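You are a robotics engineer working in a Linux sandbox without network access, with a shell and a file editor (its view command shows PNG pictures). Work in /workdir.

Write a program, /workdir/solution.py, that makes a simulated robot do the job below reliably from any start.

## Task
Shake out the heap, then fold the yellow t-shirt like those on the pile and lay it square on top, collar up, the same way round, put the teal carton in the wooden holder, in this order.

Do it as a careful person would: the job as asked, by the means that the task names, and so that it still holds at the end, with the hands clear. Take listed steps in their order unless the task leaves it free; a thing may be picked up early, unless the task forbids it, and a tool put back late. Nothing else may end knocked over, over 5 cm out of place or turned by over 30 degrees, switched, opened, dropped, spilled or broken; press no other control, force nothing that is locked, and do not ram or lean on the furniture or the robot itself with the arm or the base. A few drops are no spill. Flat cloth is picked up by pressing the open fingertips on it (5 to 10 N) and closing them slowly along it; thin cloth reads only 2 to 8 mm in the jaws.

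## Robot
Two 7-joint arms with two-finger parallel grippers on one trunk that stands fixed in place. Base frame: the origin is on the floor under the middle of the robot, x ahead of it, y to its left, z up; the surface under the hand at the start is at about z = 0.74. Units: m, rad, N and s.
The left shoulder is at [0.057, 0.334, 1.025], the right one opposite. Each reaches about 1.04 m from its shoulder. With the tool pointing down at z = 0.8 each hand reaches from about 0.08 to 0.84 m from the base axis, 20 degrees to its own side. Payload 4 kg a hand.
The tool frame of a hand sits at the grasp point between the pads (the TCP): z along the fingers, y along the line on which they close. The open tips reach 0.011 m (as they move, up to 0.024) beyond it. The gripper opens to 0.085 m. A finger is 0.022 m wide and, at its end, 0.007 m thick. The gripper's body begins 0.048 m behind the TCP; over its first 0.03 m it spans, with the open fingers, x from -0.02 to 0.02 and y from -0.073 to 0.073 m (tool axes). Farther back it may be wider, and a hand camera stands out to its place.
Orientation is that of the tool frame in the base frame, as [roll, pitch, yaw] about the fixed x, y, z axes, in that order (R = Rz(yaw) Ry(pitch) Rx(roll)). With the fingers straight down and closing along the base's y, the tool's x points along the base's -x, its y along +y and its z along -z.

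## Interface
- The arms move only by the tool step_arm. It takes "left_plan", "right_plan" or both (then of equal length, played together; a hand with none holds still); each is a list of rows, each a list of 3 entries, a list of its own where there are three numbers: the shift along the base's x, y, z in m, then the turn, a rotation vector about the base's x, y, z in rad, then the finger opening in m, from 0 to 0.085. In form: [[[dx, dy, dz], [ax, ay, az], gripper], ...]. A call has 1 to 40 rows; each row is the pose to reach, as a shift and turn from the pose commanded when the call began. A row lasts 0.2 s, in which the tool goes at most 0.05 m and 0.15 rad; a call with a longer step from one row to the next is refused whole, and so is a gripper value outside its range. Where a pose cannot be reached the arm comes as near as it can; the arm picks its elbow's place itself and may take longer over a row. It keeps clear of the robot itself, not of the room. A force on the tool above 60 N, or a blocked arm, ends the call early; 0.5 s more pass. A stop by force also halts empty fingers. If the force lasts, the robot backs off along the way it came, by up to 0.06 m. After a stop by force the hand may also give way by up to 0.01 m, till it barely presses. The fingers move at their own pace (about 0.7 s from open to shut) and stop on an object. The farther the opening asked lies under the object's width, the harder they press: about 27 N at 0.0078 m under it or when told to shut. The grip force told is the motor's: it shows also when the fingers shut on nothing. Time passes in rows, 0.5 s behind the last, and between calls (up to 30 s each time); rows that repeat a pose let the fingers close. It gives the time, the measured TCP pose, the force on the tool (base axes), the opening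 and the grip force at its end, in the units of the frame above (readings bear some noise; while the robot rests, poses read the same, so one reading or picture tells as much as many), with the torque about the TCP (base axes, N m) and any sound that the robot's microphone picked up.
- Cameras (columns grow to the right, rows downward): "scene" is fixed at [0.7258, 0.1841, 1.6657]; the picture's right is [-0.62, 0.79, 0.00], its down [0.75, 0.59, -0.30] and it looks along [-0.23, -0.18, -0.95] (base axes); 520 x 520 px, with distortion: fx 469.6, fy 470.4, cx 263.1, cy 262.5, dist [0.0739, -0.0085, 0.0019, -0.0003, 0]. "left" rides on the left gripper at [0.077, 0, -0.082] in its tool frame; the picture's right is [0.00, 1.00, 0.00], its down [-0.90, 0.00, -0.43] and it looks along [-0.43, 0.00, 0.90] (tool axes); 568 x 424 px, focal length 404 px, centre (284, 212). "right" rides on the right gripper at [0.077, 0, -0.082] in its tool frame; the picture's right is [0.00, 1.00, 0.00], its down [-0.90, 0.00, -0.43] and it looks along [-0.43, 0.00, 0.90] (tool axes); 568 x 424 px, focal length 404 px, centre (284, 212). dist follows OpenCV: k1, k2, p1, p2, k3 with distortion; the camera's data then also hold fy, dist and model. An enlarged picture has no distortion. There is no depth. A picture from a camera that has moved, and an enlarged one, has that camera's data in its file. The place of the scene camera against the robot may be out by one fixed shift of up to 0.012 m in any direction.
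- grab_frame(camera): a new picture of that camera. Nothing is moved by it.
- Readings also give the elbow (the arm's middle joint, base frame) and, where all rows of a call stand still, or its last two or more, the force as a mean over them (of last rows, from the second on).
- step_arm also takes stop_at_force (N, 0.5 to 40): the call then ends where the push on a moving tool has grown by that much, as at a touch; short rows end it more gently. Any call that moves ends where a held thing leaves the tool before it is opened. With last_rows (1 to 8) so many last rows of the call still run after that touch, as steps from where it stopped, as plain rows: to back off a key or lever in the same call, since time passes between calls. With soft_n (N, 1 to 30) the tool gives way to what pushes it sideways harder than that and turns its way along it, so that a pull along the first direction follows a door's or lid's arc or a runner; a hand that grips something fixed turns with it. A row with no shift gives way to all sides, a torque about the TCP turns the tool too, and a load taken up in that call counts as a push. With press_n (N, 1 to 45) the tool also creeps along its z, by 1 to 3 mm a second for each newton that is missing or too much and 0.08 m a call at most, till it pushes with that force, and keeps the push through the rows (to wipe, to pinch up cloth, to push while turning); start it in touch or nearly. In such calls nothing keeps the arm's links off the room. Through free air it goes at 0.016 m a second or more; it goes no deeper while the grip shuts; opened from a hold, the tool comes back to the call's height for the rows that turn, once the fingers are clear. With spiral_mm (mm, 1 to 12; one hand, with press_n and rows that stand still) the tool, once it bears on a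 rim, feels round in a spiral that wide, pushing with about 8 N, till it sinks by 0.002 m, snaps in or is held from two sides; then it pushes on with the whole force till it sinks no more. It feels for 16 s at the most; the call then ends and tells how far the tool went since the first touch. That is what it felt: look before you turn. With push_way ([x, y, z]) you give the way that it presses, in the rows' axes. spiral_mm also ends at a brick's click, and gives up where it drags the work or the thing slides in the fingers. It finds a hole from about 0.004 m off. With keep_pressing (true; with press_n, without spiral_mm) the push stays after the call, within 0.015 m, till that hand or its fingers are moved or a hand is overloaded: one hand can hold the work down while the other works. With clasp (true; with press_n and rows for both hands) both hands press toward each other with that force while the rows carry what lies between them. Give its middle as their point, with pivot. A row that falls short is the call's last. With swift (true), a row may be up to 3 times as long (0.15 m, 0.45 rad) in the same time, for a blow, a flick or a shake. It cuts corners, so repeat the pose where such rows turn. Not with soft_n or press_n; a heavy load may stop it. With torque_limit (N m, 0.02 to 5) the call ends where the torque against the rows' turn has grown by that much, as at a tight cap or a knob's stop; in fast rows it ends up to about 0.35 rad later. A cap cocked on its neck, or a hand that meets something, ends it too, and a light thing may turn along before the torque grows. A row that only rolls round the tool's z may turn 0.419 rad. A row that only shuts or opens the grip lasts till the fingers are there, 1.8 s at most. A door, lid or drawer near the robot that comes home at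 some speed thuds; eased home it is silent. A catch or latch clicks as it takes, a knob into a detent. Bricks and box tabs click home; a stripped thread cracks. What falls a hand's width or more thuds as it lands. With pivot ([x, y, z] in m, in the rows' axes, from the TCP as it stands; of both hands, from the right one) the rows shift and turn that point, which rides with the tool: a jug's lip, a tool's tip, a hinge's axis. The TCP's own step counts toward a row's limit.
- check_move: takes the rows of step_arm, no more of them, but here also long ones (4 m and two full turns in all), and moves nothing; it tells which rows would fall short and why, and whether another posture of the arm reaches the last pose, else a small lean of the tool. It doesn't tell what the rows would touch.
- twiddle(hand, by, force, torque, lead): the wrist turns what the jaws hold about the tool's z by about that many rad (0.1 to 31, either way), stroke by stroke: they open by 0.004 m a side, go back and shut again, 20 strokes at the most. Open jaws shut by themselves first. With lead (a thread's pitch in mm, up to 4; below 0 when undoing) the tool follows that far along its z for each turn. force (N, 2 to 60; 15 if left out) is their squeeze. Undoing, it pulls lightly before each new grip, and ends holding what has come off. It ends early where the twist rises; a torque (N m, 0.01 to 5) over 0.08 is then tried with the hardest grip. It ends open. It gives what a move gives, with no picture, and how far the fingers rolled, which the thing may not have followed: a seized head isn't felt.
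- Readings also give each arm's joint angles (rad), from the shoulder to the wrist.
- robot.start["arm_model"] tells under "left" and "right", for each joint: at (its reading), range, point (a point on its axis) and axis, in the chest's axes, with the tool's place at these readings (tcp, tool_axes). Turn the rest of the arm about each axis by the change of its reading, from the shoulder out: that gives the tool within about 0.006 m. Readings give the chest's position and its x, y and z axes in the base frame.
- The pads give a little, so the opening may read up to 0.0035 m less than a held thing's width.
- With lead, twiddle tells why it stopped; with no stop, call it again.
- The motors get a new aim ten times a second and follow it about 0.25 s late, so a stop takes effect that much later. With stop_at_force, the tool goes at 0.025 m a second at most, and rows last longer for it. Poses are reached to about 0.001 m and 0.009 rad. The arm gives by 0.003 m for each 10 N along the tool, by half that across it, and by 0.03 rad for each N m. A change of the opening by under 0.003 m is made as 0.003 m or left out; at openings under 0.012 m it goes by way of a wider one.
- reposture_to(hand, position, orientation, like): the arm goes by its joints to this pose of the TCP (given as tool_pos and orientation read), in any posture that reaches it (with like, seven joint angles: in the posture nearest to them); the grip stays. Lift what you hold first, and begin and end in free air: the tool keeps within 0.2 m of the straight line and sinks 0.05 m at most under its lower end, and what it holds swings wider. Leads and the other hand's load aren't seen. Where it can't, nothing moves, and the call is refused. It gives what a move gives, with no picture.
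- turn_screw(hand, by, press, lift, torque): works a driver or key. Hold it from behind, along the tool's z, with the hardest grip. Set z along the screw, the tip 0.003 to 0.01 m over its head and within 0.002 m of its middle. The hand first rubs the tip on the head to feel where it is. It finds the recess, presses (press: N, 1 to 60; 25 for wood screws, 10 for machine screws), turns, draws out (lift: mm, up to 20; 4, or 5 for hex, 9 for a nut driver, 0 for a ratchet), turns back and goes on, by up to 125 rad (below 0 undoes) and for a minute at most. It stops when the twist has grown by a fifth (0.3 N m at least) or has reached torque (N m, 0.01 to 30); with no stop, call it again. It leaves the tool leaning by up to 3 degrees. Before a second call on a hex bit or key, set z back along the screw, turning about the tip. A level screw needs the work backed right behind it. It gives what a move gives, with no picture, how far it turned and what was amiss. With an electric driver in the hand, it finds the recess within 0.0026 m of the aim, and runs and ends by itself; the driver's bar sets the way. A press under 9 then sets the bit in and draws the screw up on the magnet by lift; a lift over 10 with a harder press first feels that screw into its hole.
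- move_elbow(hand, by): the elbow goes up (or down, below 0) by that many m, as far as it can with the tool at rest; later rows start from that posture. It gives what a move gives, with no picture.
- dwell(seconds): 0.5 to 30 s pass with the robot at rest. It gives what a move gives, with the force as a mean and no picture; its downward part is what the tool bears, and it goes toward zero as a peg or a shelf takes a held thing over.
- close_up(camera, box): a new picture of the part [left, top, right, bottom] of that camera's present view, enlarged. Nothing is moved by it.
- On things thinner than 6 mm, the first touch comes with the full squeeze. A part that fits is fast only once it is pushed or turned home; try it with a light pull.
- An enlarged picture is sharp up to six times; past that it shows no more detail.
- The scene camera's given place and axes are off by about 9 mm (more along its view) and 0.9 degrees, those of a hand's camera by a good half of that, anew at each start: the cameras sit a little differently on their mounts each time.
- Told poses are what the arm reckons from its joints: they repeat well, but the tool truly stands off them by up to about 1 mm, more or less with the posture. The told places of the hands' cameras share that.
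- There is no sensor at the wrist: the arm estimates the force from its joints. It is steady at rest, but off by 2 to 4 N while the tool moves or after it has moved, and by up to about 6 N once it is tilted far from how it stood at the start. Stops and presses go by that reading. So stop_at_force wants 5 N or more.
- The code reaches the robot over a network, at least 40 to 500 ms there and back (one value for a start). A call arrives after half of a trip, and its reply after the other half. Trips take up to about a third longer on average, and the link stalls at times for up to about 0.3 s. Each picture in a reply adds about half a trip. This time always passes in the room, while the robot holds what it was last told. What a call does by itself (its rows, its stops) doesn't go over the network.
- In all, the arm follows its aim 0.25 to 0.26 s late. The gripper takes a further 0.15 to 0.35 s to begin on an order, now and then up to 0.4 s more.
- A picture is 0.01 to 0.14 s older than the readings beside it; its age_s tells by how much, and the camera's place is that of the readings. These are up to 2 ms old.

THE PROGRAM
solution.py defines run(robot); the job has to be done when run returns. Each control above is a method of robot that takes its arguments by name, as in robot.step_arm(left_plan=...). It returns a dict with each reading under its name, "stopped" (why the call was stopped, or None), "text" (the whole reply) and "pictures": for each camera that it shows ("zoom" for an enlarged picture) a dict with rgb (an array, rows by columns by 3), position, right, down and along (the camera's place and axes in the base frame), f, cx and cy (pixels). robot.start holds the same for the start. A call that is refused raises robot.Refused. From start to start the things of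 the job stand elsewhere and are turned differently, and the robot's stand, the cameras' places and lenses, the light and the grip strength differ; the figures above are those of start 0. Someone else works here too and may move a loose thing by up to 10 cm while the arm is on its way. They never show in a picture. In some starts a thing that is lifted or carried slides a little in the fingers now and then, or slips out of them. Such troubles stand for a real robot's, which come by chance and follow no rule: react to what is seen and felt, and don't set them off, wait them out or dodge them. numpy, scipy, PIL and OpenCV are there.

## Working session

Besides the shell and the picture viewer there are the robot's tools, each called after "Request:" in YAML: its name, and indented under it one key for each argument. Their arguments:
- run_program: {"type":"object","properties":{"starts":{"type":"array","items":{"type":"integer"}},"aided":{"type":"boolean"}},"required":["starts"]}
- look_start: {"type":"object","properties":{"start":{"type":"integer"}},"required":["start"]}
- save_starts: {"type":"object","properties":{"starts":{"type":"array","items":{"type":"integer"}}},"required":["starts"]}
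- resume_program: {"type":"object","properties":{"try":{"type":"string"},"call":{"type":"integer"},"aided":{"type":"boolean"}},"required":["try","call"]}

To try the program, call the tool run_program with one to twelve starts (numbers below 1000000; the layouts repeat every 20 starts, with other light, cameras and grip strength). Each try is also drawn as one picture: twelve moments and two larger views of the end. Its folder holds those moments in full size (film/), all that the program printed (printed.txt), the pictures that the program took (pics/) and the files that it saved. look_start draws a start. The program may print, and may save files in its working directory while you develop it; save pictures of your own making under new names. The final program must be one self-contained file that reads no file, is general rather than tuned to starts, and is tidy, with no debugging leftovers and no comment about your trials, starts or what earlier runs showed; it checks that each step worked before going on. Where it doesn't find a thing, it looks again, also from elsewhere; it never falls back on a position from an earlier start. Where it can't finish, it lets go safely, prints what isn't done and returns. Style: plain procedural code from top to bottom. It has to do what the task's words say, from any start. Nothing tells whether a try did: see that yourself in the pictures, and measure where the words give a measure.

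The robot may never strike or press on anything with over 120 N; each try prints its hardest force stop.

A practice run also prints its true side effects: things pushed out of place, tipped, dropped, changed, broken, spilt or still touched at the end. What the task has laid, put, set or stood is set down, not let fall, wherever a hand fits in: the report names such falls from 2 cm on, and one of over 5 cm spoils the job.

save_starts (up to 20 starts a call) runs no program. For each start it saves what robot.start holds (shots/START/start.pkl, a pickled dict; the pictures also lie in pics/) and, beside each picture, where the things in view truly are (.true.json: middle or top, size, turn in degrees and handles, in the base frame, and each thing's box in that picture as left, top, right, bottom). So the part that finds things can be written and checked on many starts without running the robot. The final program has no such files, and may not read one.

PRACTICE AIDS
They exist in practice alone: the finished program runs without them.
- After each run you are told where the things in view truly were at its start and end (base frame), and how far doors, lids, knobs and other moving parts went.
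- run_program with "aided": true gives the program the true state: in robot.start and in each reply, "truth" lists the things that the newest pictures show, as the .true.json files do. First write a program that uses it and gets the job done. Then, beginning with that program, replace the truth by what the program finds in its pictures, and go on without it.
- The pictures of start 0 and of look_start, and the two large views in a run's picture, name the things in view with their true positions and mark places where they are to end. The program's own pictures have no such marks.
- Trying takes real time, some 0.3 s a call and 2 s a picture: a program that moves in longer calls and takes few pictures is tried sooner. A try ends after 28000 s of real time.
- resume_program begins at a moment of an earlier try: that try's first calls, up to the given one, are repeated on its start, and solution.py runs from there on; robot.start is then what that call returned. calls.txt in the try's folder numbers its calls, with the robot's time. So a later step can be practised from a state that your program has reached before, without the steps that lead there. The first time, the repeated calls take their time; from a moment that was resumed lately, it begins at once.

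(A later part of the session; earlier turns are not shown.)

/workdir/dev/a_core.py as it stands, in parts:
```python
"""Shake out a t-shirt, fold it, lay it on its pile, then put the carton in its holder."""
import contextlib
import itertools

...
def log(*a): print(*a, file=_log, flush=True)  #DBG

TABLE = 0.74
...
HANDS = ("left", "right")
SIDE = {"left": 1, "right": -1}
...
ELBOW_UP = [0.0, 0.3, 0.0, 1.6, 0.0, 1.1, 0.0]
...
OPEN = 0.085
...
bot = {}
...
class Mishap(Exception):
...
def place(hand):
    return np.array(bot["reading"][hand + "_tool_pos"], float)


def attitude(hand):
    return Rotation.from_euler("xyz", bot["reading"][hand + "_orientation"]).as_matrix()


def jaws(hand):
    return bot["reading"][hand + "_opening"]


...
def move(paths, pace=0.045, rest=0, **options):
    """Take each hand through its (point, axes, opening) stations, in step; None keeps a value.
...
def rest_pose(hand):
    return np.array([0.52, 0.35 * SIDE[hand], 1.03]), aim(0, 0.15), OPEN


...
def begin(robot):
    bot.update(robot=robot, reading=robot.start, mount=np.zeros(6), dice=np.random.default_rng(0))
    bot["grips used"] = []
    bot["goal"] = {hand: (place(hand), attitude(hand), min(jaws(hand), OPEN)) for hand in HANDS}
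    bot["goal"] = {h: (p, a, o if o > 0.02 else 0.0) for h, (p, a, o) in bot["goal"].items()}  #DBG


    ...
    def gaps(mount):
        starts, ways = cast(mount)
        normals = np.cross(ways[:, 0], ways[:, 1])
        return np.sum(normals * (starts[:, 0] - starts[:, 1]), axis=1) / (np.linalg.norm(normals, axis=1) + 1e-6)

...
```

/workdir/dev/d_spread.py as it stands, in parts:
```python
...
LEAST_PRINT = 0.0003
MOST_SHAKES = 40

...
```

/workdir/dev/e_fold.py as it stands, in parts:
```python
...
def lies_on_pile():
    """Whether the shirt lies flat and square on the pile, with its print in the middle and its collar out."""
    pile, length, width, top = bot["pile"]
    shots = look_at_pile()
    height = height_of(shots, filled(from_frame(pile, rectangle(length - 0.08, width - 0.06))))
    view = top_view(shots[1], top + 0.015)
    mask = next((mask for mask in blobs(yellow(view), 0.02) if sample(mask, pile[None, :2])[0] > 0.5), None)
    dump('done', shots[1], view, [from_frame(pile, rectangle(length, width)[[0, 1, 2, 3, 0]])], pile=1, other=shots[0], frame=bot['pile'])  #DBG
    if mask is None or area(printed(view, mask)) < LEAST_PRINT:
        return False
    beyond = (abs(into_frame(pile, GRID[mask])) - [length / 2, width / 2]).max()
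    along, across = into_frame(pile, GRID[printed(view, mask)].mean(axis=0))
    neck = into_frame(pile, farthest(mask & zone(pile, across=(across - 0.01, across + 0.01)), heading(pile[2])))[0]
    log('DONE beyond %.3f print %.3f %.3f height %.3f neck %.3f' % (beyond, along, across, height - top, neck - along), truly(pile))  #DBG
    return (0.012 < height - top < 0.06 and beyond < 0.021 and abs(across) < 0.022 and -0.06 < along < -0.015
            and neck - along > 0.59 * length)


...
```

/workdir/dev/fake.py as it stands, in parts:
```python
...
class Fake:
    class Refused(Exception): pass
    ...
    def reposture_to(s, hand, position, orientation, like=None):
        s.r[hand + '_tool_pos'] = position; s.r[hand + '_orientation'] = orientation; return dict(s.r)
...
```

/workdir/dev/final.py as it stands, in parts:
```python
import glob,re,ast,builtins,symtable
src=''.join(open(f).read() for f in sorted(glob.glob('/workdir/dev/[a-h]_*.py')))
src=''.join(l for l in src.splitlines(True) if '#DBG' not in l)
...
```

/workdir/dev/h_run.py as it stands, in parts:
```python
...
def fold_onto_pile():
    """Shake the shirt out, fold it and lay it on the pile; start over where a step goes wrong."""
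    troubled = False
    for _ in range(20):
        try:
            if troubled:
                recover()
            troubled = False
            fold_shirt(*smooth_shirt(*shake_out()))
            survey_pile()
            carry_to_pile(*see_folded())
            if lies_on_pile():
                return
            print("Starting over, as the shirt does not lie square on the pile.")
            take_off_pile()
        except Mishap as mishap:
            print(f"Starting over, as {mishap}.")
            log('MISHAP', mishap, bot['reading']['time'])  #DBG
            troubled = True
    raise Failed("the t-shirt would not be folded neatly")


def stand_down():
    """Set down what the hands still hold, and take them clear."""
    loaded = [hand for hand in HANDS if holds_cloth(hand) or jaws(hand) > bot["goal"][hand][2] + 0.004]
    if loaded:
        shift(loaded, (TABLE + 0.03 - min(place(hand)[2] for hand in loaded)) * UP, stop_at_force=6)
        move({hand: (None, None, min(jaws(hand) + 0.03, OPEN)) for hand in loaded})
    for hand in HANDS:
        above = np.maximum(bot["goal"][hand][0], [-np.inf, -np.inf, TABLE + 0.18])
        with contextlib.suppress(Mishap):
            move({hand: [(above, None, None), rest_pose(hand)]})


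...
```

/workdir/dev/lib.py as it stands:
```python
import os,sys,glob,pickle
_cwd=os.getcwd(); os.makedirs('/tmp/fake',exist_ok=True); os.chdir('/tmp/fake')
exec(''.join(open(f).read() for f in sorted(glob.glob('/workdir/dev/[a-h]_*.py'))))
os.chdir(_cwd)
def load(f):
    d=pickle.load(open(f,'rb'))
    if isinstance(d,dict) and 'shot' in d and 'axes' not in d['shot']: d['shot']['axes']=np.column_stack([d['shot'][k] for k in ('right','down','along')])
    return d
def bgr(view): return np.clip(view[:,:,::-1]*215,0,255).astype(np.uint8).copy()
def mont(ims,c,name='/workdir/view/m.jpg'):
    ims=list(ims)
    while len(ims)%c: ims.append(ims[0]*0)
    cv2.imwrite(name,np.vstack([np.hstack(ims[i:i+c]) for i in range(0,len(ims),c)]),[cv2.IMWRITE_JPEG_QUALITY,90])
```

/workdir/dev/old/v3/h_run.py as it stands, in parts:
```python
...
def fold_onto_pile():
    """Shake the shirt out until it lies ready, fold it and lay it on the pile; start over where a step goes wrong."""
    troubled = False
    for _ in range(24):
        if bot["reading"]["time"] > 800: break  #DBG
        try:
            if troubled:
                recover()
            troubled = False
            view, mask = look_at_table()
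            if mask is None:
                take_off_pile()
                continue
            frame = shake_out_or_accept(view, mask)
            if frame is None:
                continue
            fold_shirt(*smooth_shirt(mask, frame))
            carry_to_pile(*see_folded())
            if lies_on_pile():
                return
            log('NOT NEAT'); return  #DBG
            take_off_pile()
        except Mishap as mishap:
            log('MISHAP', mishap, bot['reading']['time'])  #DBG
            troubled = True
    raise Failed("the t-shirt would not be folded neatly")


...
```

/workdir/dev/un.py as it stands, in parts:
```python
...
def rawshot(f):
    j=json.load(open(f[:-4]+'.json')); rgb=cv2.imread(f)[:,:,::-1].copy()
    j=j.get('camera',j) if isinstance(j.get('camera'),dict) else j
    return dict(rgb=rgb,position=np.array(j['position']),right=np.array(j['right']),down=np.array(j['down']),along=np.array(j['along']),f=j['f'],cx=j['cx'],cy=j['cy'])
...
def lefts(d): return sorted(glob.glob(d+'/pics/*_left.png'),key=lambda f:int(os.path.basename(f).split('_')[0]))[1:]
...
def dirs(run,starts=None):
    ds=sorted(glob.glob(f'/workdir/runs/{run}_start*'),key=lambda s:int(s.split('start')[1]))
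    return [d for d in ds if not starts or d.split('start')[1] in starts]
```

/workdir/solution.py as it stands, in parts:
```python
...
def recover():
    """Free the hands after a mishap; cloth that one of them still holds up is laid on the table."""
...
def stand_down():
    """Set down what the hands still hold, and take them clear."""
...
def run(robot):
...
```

View /workdir/view/m.jpg

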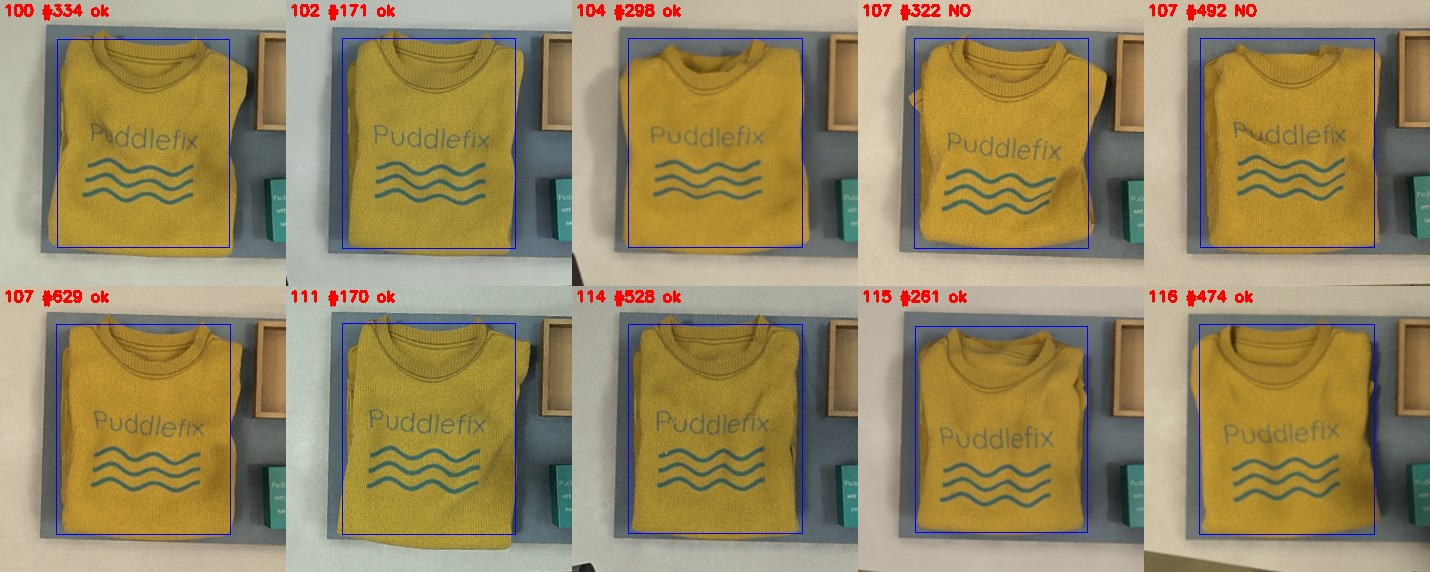

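```bash
cd /workdir; sed -n 238,262p runs/045_start104/calls.txt | awk '{print $1,$2,$4}' | tr '\n' ';'; echo; grep -n "def settle_posture" -B6 -A12 dev/a_core.py; grep -n "def look_from" -A12 dev/a_core.py; grep -n "def recover" -A12 dev/b_cloth.py; grep -n "def pinch(" -A22 dev/b_cloth.py; grep -n "def move" -A48 dev/a_core.py
```

```text
238 630.7 step_arm;239 631.0 grab_frame;240 634.0 step_arm;241 635.6 step_arm;242 637.0 step_arm;243 638.8 step_arm;244 641.8 step_arm;245 645.0 step_arm;246 650.2 step_arm;247 656.6 step_arm;248 658.5 step_arm;249 661.3 step_arm;250 668.3 reposture_to;251 670.4 step_arm;252 670.7 grab_frame;253 672.5 step_arm;254 672.8 grab_frame;255 674.6 step_arm;256 674.9 grab_frame;257 675.4 grab_frame;258 678.4 step_arm;259 678.7 grab_frame;260 680.2 step_arm;261 682.2 step_arm;262 684.2 step_arm;
237-
238-
239-def rest_pose(hand):
240-    return np.array([0.52, 0.35 * SIDE[hand], 1.03]), aim(0, 0.15), OPEN
241-
242-
243:def settle_posture(hand):
244-    """Bring an empty hand to its rest pose with the elbow up and the last joint in mid range."""
245-    point, axes, _ = rest_pose(hand)
246-    try:
247-        bot["reading"] = bot["robot"].reposture_to(hand=hand, position=point.tolist(), like=ELBOW_UP,
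248-                                                   orientation=Rotation.from_matrix(axes).as_euler("xyz").tolist())
249-        log('posture', hand, bot['reading']['time'], bot['reading'][hand + '_joint angles'])  #DBG
250-        bot["goal"][hand] = place(hand), attitude(hand), bot["goal"][hand][2]
251-    except bot["robot"].Refused:
252-        log('REFUSED posture')  #DBG
253-        move({hand: rest_pose(hand)})
254-
255-
274:def look_from(spot, height, yaw=0.0, tilt=0.45):
275-    """Take a picture with the camera at this height and aimed at the spot; both hands must be empty."""
276-    for hand in HANDS:
277-        joints = bot["reading"][hand + "_joint angles"]
278-        if abs(joints[0]) > 2.4 or min(joints[1], joints[3], joints[5] + 0.2) < 0 or abs(joints[6]) > 2.8:
279-            settle_posture(hand)
280-    axes = aim(yaw, tilt)
281-    along = axes @ CAMERA_LOOKS
282-    point = at(spot, 0) + height / along[2] * along - axes @ CAMERA_PLACE
283-    move({"left": (point, axes, OPEN), "right": rest_pose("right")}, pace=0.09, rest=1)
284-    return picture()
285-
286-
159:def recover():
160-    """Free the hands after a mishap; cloth that one of them still holds up is laid on the table."""
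161-    lifting = [hand for hand in HANDS if holds_cloth(hand) and held(hand)[2] > TABLE + 0.04][-1:]
162-    free = [hand for hand in HANDS if hand not in lifting]
163-    move({hand: (None, None, 0.04) for hand in free})
164-    for hand in free:
165-        clear = bot["goal"][hand][0] + [0, 0.03 * SIDE[hand], 0.08 if place(hand)[2] < 1.0 else 0.0]
166-        move({hand: [(clear, None, None), rest_pose(hand)]})
167-    for hand in lifting:
168-        trail_out(hand, 0.56)
73:def pinch(poses, least=CLOTH_IN_JAWS):
74-    """Press the open fingertips on the cloth and close them along it; tells whether each hand holds this much of it."""
75-    if poses is None:
76-        raise Mishap("the cloth is out of reach")
77-    over = {hand: rest_pose(hand) for hand in HANDS}
78-    for hand, (point, axes, _) in poses.items():
79-        over[hand] = [(point + offset, axes, PINCH) for offset in ([0, 0.05 * SIDE[hand], 0.14], 0.07 * UP)]
80-    try:
81-        move(over, pace=0.09)
82-    except Mishap:
83-        move({hand: rest_pose(hand) for hand in HANDS}, pace=0.09)
84-        move(over, pace=0.09)
85-    move({hand: (pose[0] + 0.005 * UP, pose[1], None) for hand, pose in poses.items()}, pace=0.03)
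86-    move({hand: [(None, None, PINCH), (None, None, 0.0)] for hand in poses}, press_n=7, push_way=[0, 0, -1])
87-    if all(jaws(hand) > least for hand in poses):
88-        return True
89-    log('MISSED')  #DBG
90-    let_go({hand: np.zeros(2) for hand in poses})
91-    return False
92-
93-
94-def let_go(away):
95-    """Open the jaws and leave the way given for each hand, then upward."""
187:def move(paths, pace=0.045, rest=0, **options):
188-    """Take each hand through its (point, axes, opening) stations, in step; None keeps a value.
189-
190-    Returns why the move did not get to its end, or None.
191-    """
192-    paths = {hand: path if isinstance(path, list) else [path] for hand, path in paths.items()}
193-    stations = [{hand: bot["goal"][hand] for hand in paths}]
194-    for k in range(max(map(len, paths.values()))):
195-        stations.append({hand: [old if new is None else new for old, new in zip(stations[-1][hand], path[:k + 1][-1])]
196-                         for hand, path in paths.items()})
197-    swift = pace > 0.05
198-    rows = [{hand: (*within_reach(hand, *pose[:2]), pose[2]) for hand, pose in row.items()}
199-            for row in subdivide(stations, pace, 0.26 if swift else 0.12)]
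200-    rows += rows[-1:] * (rest + swift)
201-    if swift:
202-        options["swift"] = True
203-    gaps = [arm_gap({**bot["goal"], **row}) for row in [{}] + rows]
204-    log('  rows', len(rows), 'gap %.3f' % min(gaps))  #DBG
205-    if any(-1 < gap < min(0, gaps[0]) - 0.01 for gap in gaps):
206-        raise Mishap("the arms would meet")
207-    while rows:
208-        rows = subdivide([bot["goal"]] + rows, *((0.148, 0.4) if swift else (0.049, 0.148)))
209-        batch, rows, plans = rows[:40], rows[40:], {}
210-        for hand in paths:
211-            point, axes, _ = bot["goal"][hand]
212-            plans[hand + "_plan"] = [
213-                [(p - point).tolist(), Rotation.from_matrix(a @ axes.T).as_rotvec().tolist(), float(opening)]
214-                for p, a, opening in (row[hand] for row in batch)]
215-        _t = time.time()  #DBG
216-        bot["reading"] = bot["robot"].step_arm(**plans, **options)
217-        stopped = bot["reading"]["stopped"]
218-        if not stopped and "press_n" not in options and any(off_pose(hand, *batch[-1][hand][:2]) for hand in paths):
219-            log('  late', [np.round(place(hand) - batch[-1][hand][0], 3) for hand in paths])  #DBG
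220-            bot["reading"] = bot["robot"].dwell(seconds=0.5)
221-        for hand, (point, axes, opening) in batch[-1].items():
222-            log(' ', hand[0], 't=%.1f' % bot['reading']['time'], 'w%.0f' % (time.time() - _t), np.round(place(hand), 3), 'e%.3f' % np.linalg.norm(place(hand) - point), 'r%.2f' % Rotation.from_matrix(attitude(hand) @ axes.T).magnitude(), jaws(hand), bot['reading'][hand + '_wrist_force'], np.round(bot['reading'][hand + '_joint angles'], 1).tolist(), (stopped or '')[:90])  #DBG
223-            if "press_n" in options:
224-                point = place(hand) - 0.0003 * options["press_n"] * UP
225-            elif stopped or off_pose(hand, point, axes):
226-                if not stopped and np.linalg.norm(place(hand) - point) > 0.025:
227-                    stopped = "the arm fell short"
228-                point, axes = place(hand), attitude(hand)
229-            bot["goal"][hand] = point, axes, opening
230-        if stopped:
231-            return stopped
232-    return None
233-
234-
235-def shift(hands, by, opening=None, **options):
```

```bash
cd /workdir; python3 - <<'EOF'
def rep(f,a,b):
    p='/workdir/dev/'+f; s=open(p).read()
    assert s.count(a)==1,(f,a,s.count(a))
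    open(p,'w').write(s.replace(a,b))
rep('a_core.py','def move(paths, pace=0.045, rest=0, **options):','def move(paths, pace=0.045, rest=0, parting=False, **options):')
rep('a_core.py','''    Returns why the move did not get to its end, or None.
''','''    A way on which the arms would meet is not begun, unless they are parting. Gives why the move ended early, or None.
''')
rep('a_core.py','    if any(-1 < gap < min(0, gaps[0]) - 0.01 for gap in gaps):','    if not parting and any(-1 < gap < min(0, gaps[0]) - 0.01 for gap in gaps):')
rep('a_core.py','''def settle_posture(hand):
    """Bring an empty hand to its rest pose with the elbow up and the last joint in mid range."""
    point, axes, _ = rest_pose(hand)
    try:
        bot["reading"] = bot["robot"].reposture_to(hand=hand, position=point.tolist(), like=ELBOW_UP,
                                                   orientation=Rotation.from_matrix(axes).as_euler("xyz").tolist())
        log('posture', hand, bot['reading']['time'], bot['reading'][hand + '_joint angles'])  #DBG
        bot["goal"][hand] = place(hand), attitude(hand), bot["goal"][hand][2]
    except bot["robot"].Refused:
        log('REFUSED posture')  #DBG
        move({hand: rest_pose(hand)})
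''','''def go_to_rest(hands=HANDS):
    move({hand: rest_pose(hand) for hand in hands}, parting=True)


def settle_posture(hand):
    """Bring a hand to its rest pose with the elbow up and the last joint in mid range; both hands must be empty."""
    point, axes, _ = rest_pose(hand)
    for _ in range(2):
        try:
            bot["reading"] = bot["robot"].reposture_to(hand=hand, position=point.tolist(), like=ELBOW_UP,
                                                       orientation=Rotation.from_matrix(axes).as_euler("xyz").tolist())
            log('posture', hand, bot['reading']['time'], bot['reading'][hand + '_joint angles'])  #DBG
            bot["goal"][hand] = place(hand), attitude(hand), bot["goal"][hand][2]
            return
        except bot["robot"].Refused:
            log('REFUSED posture')  #DBG
            go_to_rest()
''')
rep('b_cloth.py','''        move({hand: rest_pose(hand) for hand in HANDS}, pace=0.09)
''','''        go_to_rest()
''')
rep('b_cloth.py','''    for hand in free:
        clear = bot["goal"][hand][0] + [0, 0.03 * SIDE[hand], 0.08 if place(hand)[2] < 1.0 else 0.0]
        move({hand: [(clear, None, None), rest_pose(hand)]})
''','''    move({hand: (bot["goal"][hand][0] + [0, 0.03 * SIDE[hand], 0.08 * (place(hand)[2] < 1.0)], None, None)
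          for hand in free}, parting=True)
    go_to_rest(free)
''')
rep('h_run.py','''    for hand in HANDS:
        above = np.maximum(bot["goal"][hand][0], [-np.inf, -np.inf, TABLE + 0.18])
        with contextlib.suppress(Mishap):
            move({hand: [(above, None, None), rest_pose(hand)]})
''','''    move({hand: (np.maximum(bot["goal"][hand][0], [-np.inf, -np.inf, TABLE + 0.18]), None, None) for hand in HANDS},
         parting=True)
    go_to_rest()
''')
rep('h_run.py','''stop_at_force=6)
        move({hand: (None, None, min(jaws(hand) + 0.03, OPEN)) for hand in loaded})''','''parting=True,
              stop_at_force=6)
        move({hand: (None, None, min(jaws(hand) + 0.03, OPEN)) for hand in loaded}, parting=True)''')
rep('h_run.py','range(20)','range(24)')
rep('a_core.py','import contextlib\n','')
rep('d_spread.py','MOST_SHAKES = 40','MOST_SHAKES = 60')
EOF
grep -n "0.59" dev/[a-h]_*.py; sed -i 's/> 0.59 \* length/> 0.615 * length/' dev/e_fold.py; grep -n "def carry_to_pile" -A26 dev/e_fold.py; python3 dev/final.py
```

```text
dev/e_fold.py:219:            and neck - along > 0.59 * length)
178:def carry_to_pile(mask, frame, length):
179-    """Lift the folded shirt by its sides below the shoulders and lay it on the pile, fold first."""
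180-    pile, _, _, top = bot["pile"]
181-    scoop(mask, frame, length / 2 - 0.095)
182-    holds = {hand: into_frame(frame, held(hand)[:2]) for hand in HANDS}
183-    attitudes = {hand: turn(-frame[2] * UP) @ bot["goal"][hand][1] for hand in HANDS}
184-    log('HOLDS', holds, length, [jaws(h) for h in HANDS])  #DBG
185-
186-    def stations(frame, path):
187-        return {hand: [holding(at(from_frame(frame, holds[hand] - [back, 0]), height),
188-                               turn(frame[2] * UP) @ turn([0, -pitch, 0]) @ attitudes[hand])
189-                       for back, height, pitch in path] for hand in HANDS}
190-
191-    carry(stations(frame, [(0.02, 0.07, 0.3), (0.07, 0.15, 0.6), (0.12, top + 0.205, 0.6)]), pace=0.025)
192-    carry(stations(pile, [(0.17, top + 0.205, 0.6)]), pace=0.03, rest=2)
193-    carry(stations(pile, [(back, top + height, pitch) for back, height, pitch in LANDING]), pace=0.015)
194-    shift(HANDS, 0.014 * UP, 0.062, rest=2)
195-    move({hand: [(point - 0.04 * axes[:, 2] + height * UP, None, None) for height in (0, 0.09)]
196-          for hand, (point, axes, _) in bot["goal"].items()}, pace=0.015)
197-
198-
199-def look_at_pile():
200-    """Two pictures of the pile, the second from straight above."""
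201-    return [look_from(bot["pile"][0][:2] - offset, 0.5) for offset in ([0.03, 0.12], [0.03, 0])]
202-
203-
204-def lies_on_pile():
unused globals {'run'}
keys {'robot', 'board', 'pile', 'reading', 'mount', 'goal', 'dice', 'grips used'} lines 1301 long []
```

```bash
cd /workdir; sed -i 's/parting=/insist=/g; s/not parting and/not insist and/' dev/[a-h]_*.py; python3 - <<'EOF'
p='/workdir/dev/a_core.py'; s=open(p).read()
a='''    A way on which the arms would meet is not begun, unless they are parting. Gives why the move ended early, or None.
'''
b='''    A way on which the arms would meet is not begun; with insist, it is left to the robot to keep them apart.
    Gives why the move ended early, or None.
'''
assert a in s; open(p,'w').write(s.replace(a,b))
EOF
python3 dev/final.py; sed -n '/^def stand_down/,$p' solution.py; cat > /tmp/dry2.py <<'EOF'
import sys; sys.path.insert(0,'/workdir/dev'); sys.path.insert(0,'/workdir')
exec(open('/workdir/dev/un.py').read())
import fake, solution, time
d='/workdir/runs/045_start102'
shots=[rawshot(f) for f in lefts(d)]
F=fake.Fake(shots); t=time.time()
solution.begin(F); solution.bot['board']=False
solution.go_to_rest(); solution.recover(); solution.stand_down()
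def refuse(**k): raise F.Refused()
F.reposture_to=refuse; solution.settle_posture('left'); print('ok')
F=fake.Fake(shots); solution.MOST_SHAKES=8; solution.run(F); print(time.time()-t)
EOF
timeout 500 python3 /tmp/dry2.py
```

```text
unused globals {'run'}
keys {'robot', 'board', 'grips used', 'goal', 'pile', 'mount', 'reading', 'dice'} lines 1302 long []
def stand_down():
    """Set down what the hands still hold, and take them clear."""
    loaded = [hand for hand in HANDS if holds_cloth(hand) or jaws(hand) > bot["goal"][hand][2] + 0.004]
    if loaded:
        shift(loaded, (TABLE + 0.03 - min(place(hand)[2] for hand in loaded)) * UP, insist=True,
              stop_at_force=6)
        move({hand: (None, None, min(jaws(hand) + 0.03, OPEN)) for hand in loaded}, insist=True)
    move({hand: (np.maximum(bot["goal"][hand][0], [-np.inf, -np.inf, TABLE + 0.18]), None, None) for hand in HANDS},
         insist=True)
    go_to_rest()


def run(robot):
    begin(robot)
    to_do = ["the t-shirt is not folded on the pile", "the carton is not in the holder"]
    try:
        for hand in HANDS:
            settle_posture(hand)
        calibrate(LOOKOUTS[0])
        survey_pile()
        fold_onto_pile()
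        to_do.pop(0)
        stow_carton()
    except (Failed, Mishap, robot.Refused) as trouble:
        print(f"Not done, as {trouble}: {'; '.join(to_do)}.")
    stand_down()
ok
4.257361888885498
```

```bash
cd /workdir; python3 - <<'EOF'
p='/workdir/dev/h_run.py'; s=open(p).read()
a='''insist=True,
              stop_at_force=6)'''
assert a in s; open(p,'w').write(s.replace(a,'insist=True, stop_at_force=6)'))
EOF
python3 dev/final.py; cp solution.py dev/old/sol_046.py
```

```text
unused globals {'run'}
keys {'board', 'pile', 'dice', 'mount', 'grips used', 'reading', 'robot', 'goal'} lines 1301 long []
```

Request:
run_program:
  starts: [121,123,133,105,106,108,109,110,112,117,118,127]

```text
start 121: the program ran to its end; ended at 1052 s after 429 calls; force stops 0; side effects: none; picture: runs/046_start121/film.png
truly, at the start (base frame, m): yellow t-shirt middle [0.652, 0.07, 0.775], its own corners (two of the hem, then the upper outer ends) [[0.608, 0.077, 0.741], [0.658, 0.097, 0.742], [0.768, 0.079, 0.741], [0.612, 0.012, 0.741]], the middle of its top edge [0.681, 0.069, 0.796], 18% lying open; teal carton middle [0.565, 0.307, 0.763], turned -107.0 degrees; wooden holder top [0.7, 0.256, 0.753], turned -111.0 degrees
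truly, at the end (base frame, m): yellow t-shirt middle [0.675, 0.445, 0.805], its own corners (two of the hem, then the upper outer ends) [[0.746, 0.466, 0.797], [0.723, 0.385, 0.8], [0.705, 0.463, 0.795], [0.69, 0.382, 0.814]], the middle of its top edge [0.786, 0.406, 0.792], 26% lying open; teal carton middle [0.703, 0.256, 0.767], turned -111.0 degrees; wooden holder top [0.7, 0.256, 0.753], turned -111.0 degrees; folded yellow t-shirt middle [0.688, 0.434, 0.78], turned -110.0 degrees; pile board middle [0.678, 0.395, 0.753], turned -111.0 degrees; folded yellow t-shirt middle [0.697, 0.437, 0.759], turned -112.0 degrees
Starting over, as the cloth slipped.
Starting over, as the fold is not neat.
Starting over, as the cloth slipped.
Starting over, as the shirt got out of shape.

start 123: the program ran to its end; ended at 412 s after 171 calls; force stops 0; side effects: none; picture: runs/046_start123/film.png
truly, at the start (base frame, m): yellow t-shirt middle [0.678, 0.071, 0.775], its own corners (two of the hem, then the upper outer ends) [[0.722, 0.063, 0.741], [0.672, 0.044, 0.742], [0.562, 0.061, 0.741], [0.718, 0.128, 0.741]], the middle of its top edge [0.649, 0.071, 0.796], 18% lying open; teal carton middle [0.568, 0.317, 0.763], turned -102.0 degrees; wooden holder top [0.707, 0.276, 0.753], turned -106.0 degrees; folded yellow t-shirt middle [0.68, 0.453, 0.78], turned -105.0 degrees; pile board middle [0.673, 0.413, 0.753], turned -106.0 degrees; folded yellow t-shirt middle [0.689, 0.453, 0.759], turned -107.0 degrees
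truly, at the end (base frame, m): yellow t-shirt middle [0.674, 0.455, 0.805], its own corners (two of the hem, then the upper outer ends) [[0.744, 0.473, 0.798], [0.721, 0.421, 0.798], [0.739, 0.47, 0.801], [0.723, 0.44, 0.801]], the middle of its top edge [0.785, 0.435, 0.792], 27% lying open; teal carton middle [0.705, 0.276, 0.767], turned -106.0 degrees; wooden holder top [0.707, 0.276, 0.753], turned -106.0 degrees; folded yellow t-shirt middle [0.679, 0.454, 0.78], turned -105.0 degrees; pile board middle [0.673, 0.413, 0.753], turned -106.0 degrees; folded yellow t-shirt middle [0.689, 0.453, 0.759], turned -107.0 degrees

start 133: the program ran to its end; ended at 388 s after 166 calls; force stops 0; side effects: none; picture: runs/046_start133/film.png
truly, at the start (base frame, m): yellow t-shirt middle [0.678, 0.071, 0.775], its own corners (two of the hem, then the upper outer ends) [[0.722, 0.063, 0.741], [0.672, 0.044, 0.742], [0.562, 0.061, 0.741], [0.718, 0.128, 0.741]], the middle of its top edge [0.649, 0.071, 0.796], 18% lying open; teal carton middle [0.555, 0.299, 0.763], turned -97.0 degrees; wooden holder top [0.698, 0.273, 0.753], turned -101.0 degrees; folded yellow t-shirt middle [0.653, 0.446, 0.78], turned -99.0 degrees; pile board middle [0.651, 0.406, 0.753], turned -101.0 degrees; folded yellow t-shirt middle [0.663, 0.443, 0.759], turned -102.0 degrees
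truly, at the end (base frame, m): yellow t-shirt middle [0.642, 0.45, 0.805], its own corners (two of the hem, then the upper outer ends) [[0.724, 0.468, 0.795], [0.697, 0.419, 0.796], [0.695, 0.46, 0.797], [0.649, 0.42, 0.814]], the middle of its top edge [0.75, 0.435, 0.793], 26% lying open; teal carton middle [0.7, 0.272, 0.767], turned -101.0 degrees; wooden holder top [0.698, 0.273, 0.753], turned -101.0 degrees; folded yellow t-shirt middle [0.653, 0.447, 0.78], turned -99.0 degrees; pile board middle [0.651, 0.406, 0.753], turned -101.0 degrees; folded yellow t-shirt middle [0.663, 0.443, 0.759], turned -102.0 degrees

start 105: the program ran to its end; ended at 409 s after 163 calls; force stops 0; side effects: none; picture: runs/046_start105/film.png
truly, at the start (base frame, m): yellow t-shirt middle [0.674, 0.067, 0.772], its own corners (two of the hem, then the upper outer ends) [[0.67, 0.146, 0.741], [0.679, 0.074, 0.741], [0.576, 0.018, 0.741], [0.751, 0.122, 0.741]], the middle of its top edge [0.652, -0.017, 0.745], 20% lying open; teal carton middle [0.578, 0.292, 0.763], turned -93.0 degrees; wooden holder top [0.722, 0.274, 0.753], turned -97.0 degrees; pile board middle [0.668, 0.403, 0.753], turned -97.0 degrees; folded yellow t-shirt middle [0.668, 0.444, 0.78], turned -96.0 degrees; folded yellow t-shirt middle [0.678, 0.441, 0.759], turned -99.0 degrees
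truly, at the end (base frame, m): yellow t-shirt middle [0.656, 0.442, 0.805], its own corners (two of the hem, then the upper outer ends) [[0.719, 0.464, 0.798], [0.71, 0.42, 0.799], [0.69, 0.452, 0.796], [0.687, 0.392, 0.813]], the middle of its top edge [0.775, 0.431, 0.792], 27% lying open; teal carton middle [0.723, 0.274, 0.767], turned -97.0 degrees; wooden holder top [0.722, 0.274, 0.753], turned -97.0 degrees; folded yellow t-shirt middle [0.668, 0.444, 0.78], turned -96.0 degrees; pile board middle [0.668, 0.403, 0.753], turned -97.0 degrees; folded yellow t-shirt middle [0.678, 0.442, 0.759], turned -98.0 degrees

start 106: the program ran to its end; ended at 500 s after 189 calls; force stops 0; side effects: none; picture: runs/046_start106/film.png
truly, at the start (base frame, m): yellow t-shirt middle [0.656, 0.073, 0.772], its own corners (two of the hem, then the upper outer ends) [[0.66, -0.006, 0.741], [0.651, 0.066, 0.741], [0.754, 0.123, 0.741], [0.579, 0.019, 0.741]], the middle of its top edge [0.678, 0.157, 0.745], 20% lying open; teal carton middle [0.546, 0.291, 0.763], turned -92.0 degrees; wooden holder top [0.69, 0.276, 0.753], turned -96.0 degrees; pile board middle [0.633, 0.405, 0.753], turned -96.0 degrees; folded yellow t-shirt middle [0.632, 0.445, 0.78], turned -95.0 degrees; folded yellow t-shirt middle [0.642, 0.444, 0.759], turned -97.0 degrees
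truly, at the end (base frame, m): yellow t-shirt middle [0.617, 0.44, 0.805], its own corners (two of the hem, then the upper outer ends) [[0.688, 0.478, 0.8], [0.661, 0.399, 0.799], [0.652, 0.466, 0.799], [0.647, 0.434, 0.811]], the middle of its top edge [0.729, 0.433, 0.792], 25% lying open; teal carton middle [0.69, 0.277, 0.767], turned -97.0 degrees; wooden holder top [0.69, 0.276, 0.753], turned -96.0 degrees; folded yellow t-shirt middle [0.632, 0.445, 0.78], turned -95.0 degrees; pile board middle [0.633, 0.405, 0.753], turned -96.0 degrees; folded yellow t-shirt middle [0.642, 0.444, 0.759], turned -97.0 degrees

start 108: the program ran to its end; ended at 720 s after 287 calls; force stops 0; side effects: none; picture: runs/046_start108/film.png
truly, at the start (base frame, m): yellow t-shirt middle [0.674, 0.067, 0.772], its own corners (two of the hem, then the upper outer ends) [[0.67, 0.146, 0.741], [0.679, 0.074, 0.741], [0.576, 0.018, 0.741], [0.751, 0.122, 0.741]], the middle of its top edge [0.652, -0.017, 0.745], 20% lying open; teal carton middle [0.57, 0.261, 0.763], turned -82.0 degrees; wooden holder top [0.715, 0.271, 0.753], turned -86.0 degrees; folded yellow t-shirt middle [0.628, 0.428, 0.78], turned -85.0 degrees; pile board middle [0.636, 0.388, 0.753], turned -86.0 degrees; folded yellow t-shirt middle [0.64, 0.436, 0.759], turned -87.0 degrees
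truly, at the end (base frame, m): yellow t-shirt middle [0.615, 0.419, 0.805], its own corners (two of the hem, then the upper outer ends) [[0.678, 0.454, 0.803], [0.673, 0.381, 0.802], [0.629, 0.424, 0.796], [0.651, 0.373, 0.81]], the middle of its top edge [0.733, 0.422, 0.792], 27% lying open; teal carton middle [0.701, 0.272, 0.774], turned -86.0 degrees; wooden holder top [0.715, 0.271, 0.753], turned -86.0 degrees; folded yellow t-shirt middle [0.628, 0.425, 0.78], turned -85.0 degrees; folded yellow t-shirt middle [0.64, 0.436, 0.759], turned -87.0 degrees; pile board middle [0.636, 0.388, 0.753], turned -86.0 degrees
Starting over, as the shirt does not lie square on the pile.

start 109: the program ran to its end; ended at 403 s after 164 calls; force stops 0; side effects: none; picture: runs/046_start109/film.png
truly, at the start (base frame, m): yellow t-shirt middle [0.674, 0.067, 0.772], its own corners (two of the hem, then the upper outer ends) [[0.67, 0.146, 0.741], [0.679, 0.074, 0.741], [0.576, 0.018, 0.741], [0.751, 0.122, 0.741]], the middle of its top edge [0.652, -0.017, 0.745], 20% lying open; teal carton middle [0.552, 0.285, 0.763], turned -85.0 degrees; wooden holder top [0.697, 0.287, 0.753], turned -89.0 degrees; folded yellow t-shirt middle [0.62, 0.449, 0.78], turned -88.0 degrees; pile board middle [0.626, 0.408, 0.753], turned -89.0 degrees; folded yellow t-shirt middle [0.63, 0.453, 0.759], turned -91.0 degrees
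truly, at the end (base frame, m): yellow t-shirt middle [0.61, 0.447, 0.805], its own corners (two of the hem, then the upper outer ends) [[0.667, 0.478, 0.81], [0.671, 0.427, 0.805], [0.636, 0.475, 0.806], [0.645, 0.4, 0.81]], the middle of its top edge [0.726, 0.457, 0.792], 26% lying open; teal carton middle [0.697, 0.289, 0.767], turned -91.0 degrees; wooden holder top [0.697, 0.287, 0.753], turned -89.0 degrees; folded yellow t-shirt middle [0.62, 0.449, 0.78], turned -88.0 degrees; folded yellow t-shirt middle [0.63, 0.453, 0.759], turned -91.0 degrees; pile board middle [0.626, 0.408, 0.753], turned -89.0 degrees

start 110: the program ran to its end; ended at 408 s after 170 calls; force stops 0; side effects: none; picture: runs/046_start110/film.png
truly, at the start (base frame, m): yellow t-shirt middle [0.674, 0.067, 0.772], its own corners (two of the hem, then the upper outer ends) [[0.67, 0.146, 0.741], [0.679, 0.074, 0.741], [0.576, 0.018, 0.741], [0.751, 0.122, 0.741]], the middle of its top edge [0.652, -0.017, 0.745], 20% lying open; teal carton middle [0.542, 0.281, 0.763], turned -91.0 degrees; wooden holder top [0.687, 0.27, 0.753], turned -95.0 degrees; pile board middle [0.627, 0.397, 0.753], turned -95.0 degrees; folded yellow t-shirt middle [0.625, 0.437, 0.78], turned -93.0 degrees; folded yellow t-shirt middle [0.635, 0.437, 0.759], turned -96.0 degrees
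truly, at the end (base frame, m): yellow t-shirt middle [0.609, 0.437, 0.804], its own corners (two of the hem, then the upper outer ends) [[0.672, 0.447, 0.806], [0.657, 0.405, 0.802], [0.651, 0.444, 0.796], [0.639, 0.395, 0.807]], the middle of its top edge [0.726, 0.444, 0.792], 28% lying open; teal carton middle [0.686, 0.27, 0.767], turned -94.0 degrees; wooden holder top [0.687, 0.27, 0.753], turned -95.0 degrees; folded yellow t-shirt middle [0.625, 0.437, 0.78], turned -93.0 degrees; folded yellow t-shirt middle [0.635, 0.437, 0.759], turned -96.0 degrees; pile board middle [0.627, 0.397, 0.753], turned -95.0 degrees

start 112: the program ran to its end; ended at 399 s after 165 calls; force stops 0; side effects: none; picture: runs/046_start112/film.png
truly, at the start (base frame, m): yellow t-shirt middle [0.674, 0.067, 0.772], its own corners (two of the hem, then the upper outer ends) [[0.67, 0.146, 0.741], [0.679, 0.074, 0.741], [0.576, 0.018, 0.741], [0.751, 0.122, 0.741]], the middle of its top edge [0.652, -0.017, 0.745], 20% lying open; teal carton middle [0.544, 0.261, 0.763], turned -90.0 degrees; wooden holder top [0.689, 0.251, 0.753], turned -94.0 degrees; folded yellow t-shirt middle [0.625, 0.418, 0.78], turned -93.0 degrees; pile board middle [0.627, 0.378, 0.753], turned -94.0 degrees; folded yellow t-shirt middle [0.635, 0.419, 0.759], turned -95.0 degrees
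truly, at the end (base frame, m): yellow t-shirt middle [0.61, 0.415, 0.806], its own corners (two of the hem, then the upper outer ends) [[0.668, 0.448, 0.798], [0.67, 0.393, 0.8], [0.624, 0.445, 0.807], [0.636, 0.378, 0.809]], the middle of its top edge [0.73, 0.413, 0.792], 26% lying open; teal carton middle [0.689, 0.253, 0.767], turned -94.0 degrees; wooden holder top [0.689, 0.251, 0.753], turned -94.0 degrees; folded yellow t-shirt middle [0.624, 0.418, 0.78], turned -93.0 degrees; folded yellow t-shirt middle [0.634, 0.419, 0.759], turned -95.0 degrees; pile board middle [0.627, 0.378, 0.753], turned -94.0 degrees

start 117: the program ran to its end; ended at 453 s after 176 calls; force stops 0; side effects: none; picture: runs/046_start117/film.png
truly, at the start (base frame, m): yellow t-shirt middle [0.656, 0.073, 0.772], its own corners (two of the hem, then the upper outer ends) [[0.66, -0.006, 0.741], [0.651, 0.066, 0.741], [0.754, 0.122, 0.741], [0.579, 0.018, 0.741]], the middle of its top edge [0.678, 0.157, 0.745], 20% lying open; teal carton middle [0.522, 0.261, 0.763], turned -87.0 degrees; wooden holder top [0.666, 0.258, 0.753], turned -91.0 degrees; folded yellow t-shirt middle [0.595, 0.422, 0.78], turned -90.0 degrees; pile board middle [0.599, 0.381, 0.753], turned -91.0 degrees; folded yellow t-shirt middle [0.605, 0.425, 0.759], turned -93.0 degrees
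truly, at the end (base frame, m): yellow t-shirt middle [0.581, 0.42, 0.805], its own corners (two of the hem, then the upper outer ends) [[0.658, 0.455, 0.8], [0.644, 0.385, 0.797], [0.622, 0.457, 0.801], [0.606, 0.416, 0.804]], the middle of its top edge [0.695, 0.43, 0.794], 25% lying open; teal carton middle [0.667, 0.258, 0.767], turned -92.0 degrees; wooden holder top [0.666, 0.258, 0.753], turned -91.0 degrees; folded yellow t-shirt middle [0.595, 0.422, 0.78], turned -90.0 degrees; folded yellow t-shirt middle [0.605, 0.425, 0.759], turned -93.0 degrees; pile board middle [0.599, 0.381, 0.753], turned -91.0 degrees

start 118: the program ran to its end; ended at 1122 s after 491 calls; force stops 0; side effects: none; picture: runs/046_start118/film.png
truly, at the start (base frame, m): yellow t-shirt middle [0.652, 0.07, 0.775], its own corners (two of the hem, then the upper outer ends) [[0.608, 0.077, 0.741], [0.658, 0.097, 0.742], [0.767, 0.08, 0.741], [0.612, 0.012, 0.741]], the middle of its top edge [0.681, 0.069, 0.796], 18% lying open; teal carton middle [0.561, 0.277, 0.763], turned -89.0 degrees; wooden holder top [0.706, 0.27, 0.753], turned -93.0 degrees; folded yellow t-shirt middle [0.638, 0.436, 0.78], turned -91.0 degrees; pile board middle [0.641, 0.396, 0.753], turned -93.0 degrees; folded yellow t-shirt middle [0.648, 0.438, 0.759], turned -94.0 degrees
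truly, at the end (base frame, m): yellow t-shirt middle [0.623, 0.431, 0.804], its own corners (two of the hem, then the upper outer ends) [[0.691, 0.474, 0.8], [0.696, 0.4, 0.797], [0.661, 0.477, 0.8], [0.649, 0.422, 0.807]], the middle of its top edge [0.733, 0.419, 0.792], 26% lying open; teal carton middle [0.708, 0.272, 0.767], turned -93.0 degrees; wooden holder top [0.706, 0.271, 0.753], turned -93.0 degrees; folded yellow t-shirt middle [0.638, 0.436, 0.78], turned -91.0 degrees; folded yellow t-shirt middle [0.648, 0.438, 0.759], turned -94.0 degrees; pile board middle [0.641, 0.396, 0.753], turned -93.0 degrees
Starting over, as the shirt got out of shape.
Starting over, as the shirt got out of shape.
Starting over, as the shirt got out of shape.
Starting over, as the shirt got out of shape.
Starting over, as the fold is not neat.

start 127: the program ran to its end; ended at 1013 s after 424 calls; force stops 0; side effects: none; picture: runs/046_start127/film.png
truly, at the start (base frame, m): yellow t-shirt middle [0.674, 0.067, 0.772], its own corners (two of the hem, then the upper outer ends) [[0.67, 0.146, 0.741], [0.679, 0.074, 0.741], [0.576, 0.018, 0.741], [0.751, 0.122, 0.741]], the middle of its top edge [0.652, -0.017, 0.745], 20% lying open; teal carton middle [0.542, 0.255, 0.763], turned -87.0 degrees; wooden holder top [0.687, 0.251, 0.753], turned -91.0 degrees; folded yellow t-shirt middle [0.616, 0.415, 0.78], turned -90.0 degrees; pile board middle [0.62, 0.375, 0.753], turned -91.0 degrees; folded yellow t-shirt middle [0.626, 0.418, 0.759], turned -93.0 degrees
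truly, at the end (base frame, m): yellow t-shirt middle [0.598, 0.429, 0.804], its own corners (two of the hem, then the upper outer ends) [[0.651, 0.451, 0.795], [0.646, 0.376, 0.796], [0.633, 0.453, 0.802], [0.639, 0.386, 0.807]], the middle of its top edge [0.727, 0.425, 0.791], 28% lying open; teal carton middle [0.685, 0.257, 0.767], turned -90.0 degrees; wooden holder top [0.687, 0.251, 0.753], turned -91.0 degrees; folded yellow t-shirt middle [0.612, 0.41, 0.78], turned -89.0 degrees; folded yellow t-shirt middle [0.625, 0.417, 0.759], turned -93.0 degrees; pile board middle [0.62, 0.375, 0.753], turned -91.0 degrees
Starting over, as the fold is not neat.
Starting over, as the fold is not neat.
```

```bash
cd /workdir; python3 dev/judge.py 046 121:0.688,0.434,-110 123:0.679,0.454,-105 133:0.653,0.447,-99 105:0.668,0.444,-96 106:0.632,0.445,-95 108:0.628,0.425,-85 109:0.62,0.449,-88 110:0.625,0.437,-93 112:0.624,0.418,-93 117:0.595,0.422,-90 118:0.638,0.436,-91 127:0.612,0.41,-89; cp view/m.jpg view/j.jpg; tail -22 runs/046_start108/calls.txt | awk '{print $1,$2,$4}' | tr '\n' ';'; python3 - <<'EOF'
exec(open('/workdir/dev/un.py').read())
d=dirs('046',['108'])[0]; fs=lefts(d)[-6:]; print(fs)
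mont([cv2.imread(f) for f in fs],3)
EOF
```

```text
123 no view
117 no view
266 690.7 reposture_to;267 693.6 step_arm;268 693.9 grab_frame;269 695.6 step_arm;270 695.9 grab_frame;271 697.7 step_arm;272 698.0 grab_frame;273 698.5 grab_frame;274 701.3 step_arm;275 701.6 grab_frame;276 703.1 step_arm;277 705.8 step_arm;278 707.9 step_arm;279 709.0 step_arm;280 711.0 step_arm;281 712.4 step_arm;282 713.9 step_arm;283 716.5 step_arm;284 716.8 grab_frame;285 717.3 grab_frame;286 718.6 step_arm;287 720.0 step_arm;['/workdir/runs/046_start108/pics/315_left.png', '/workdir/runs/046_start108/pics/317_left.png', '/workdir/runs/046_start108/pics/318_left.png', '/workdir/runs/046_start108/pics/320_left.png', '/workdir/runs/046_start108/pics/330_left.png', '/workdir/runs/046_start108/pics/331_left.png']
```

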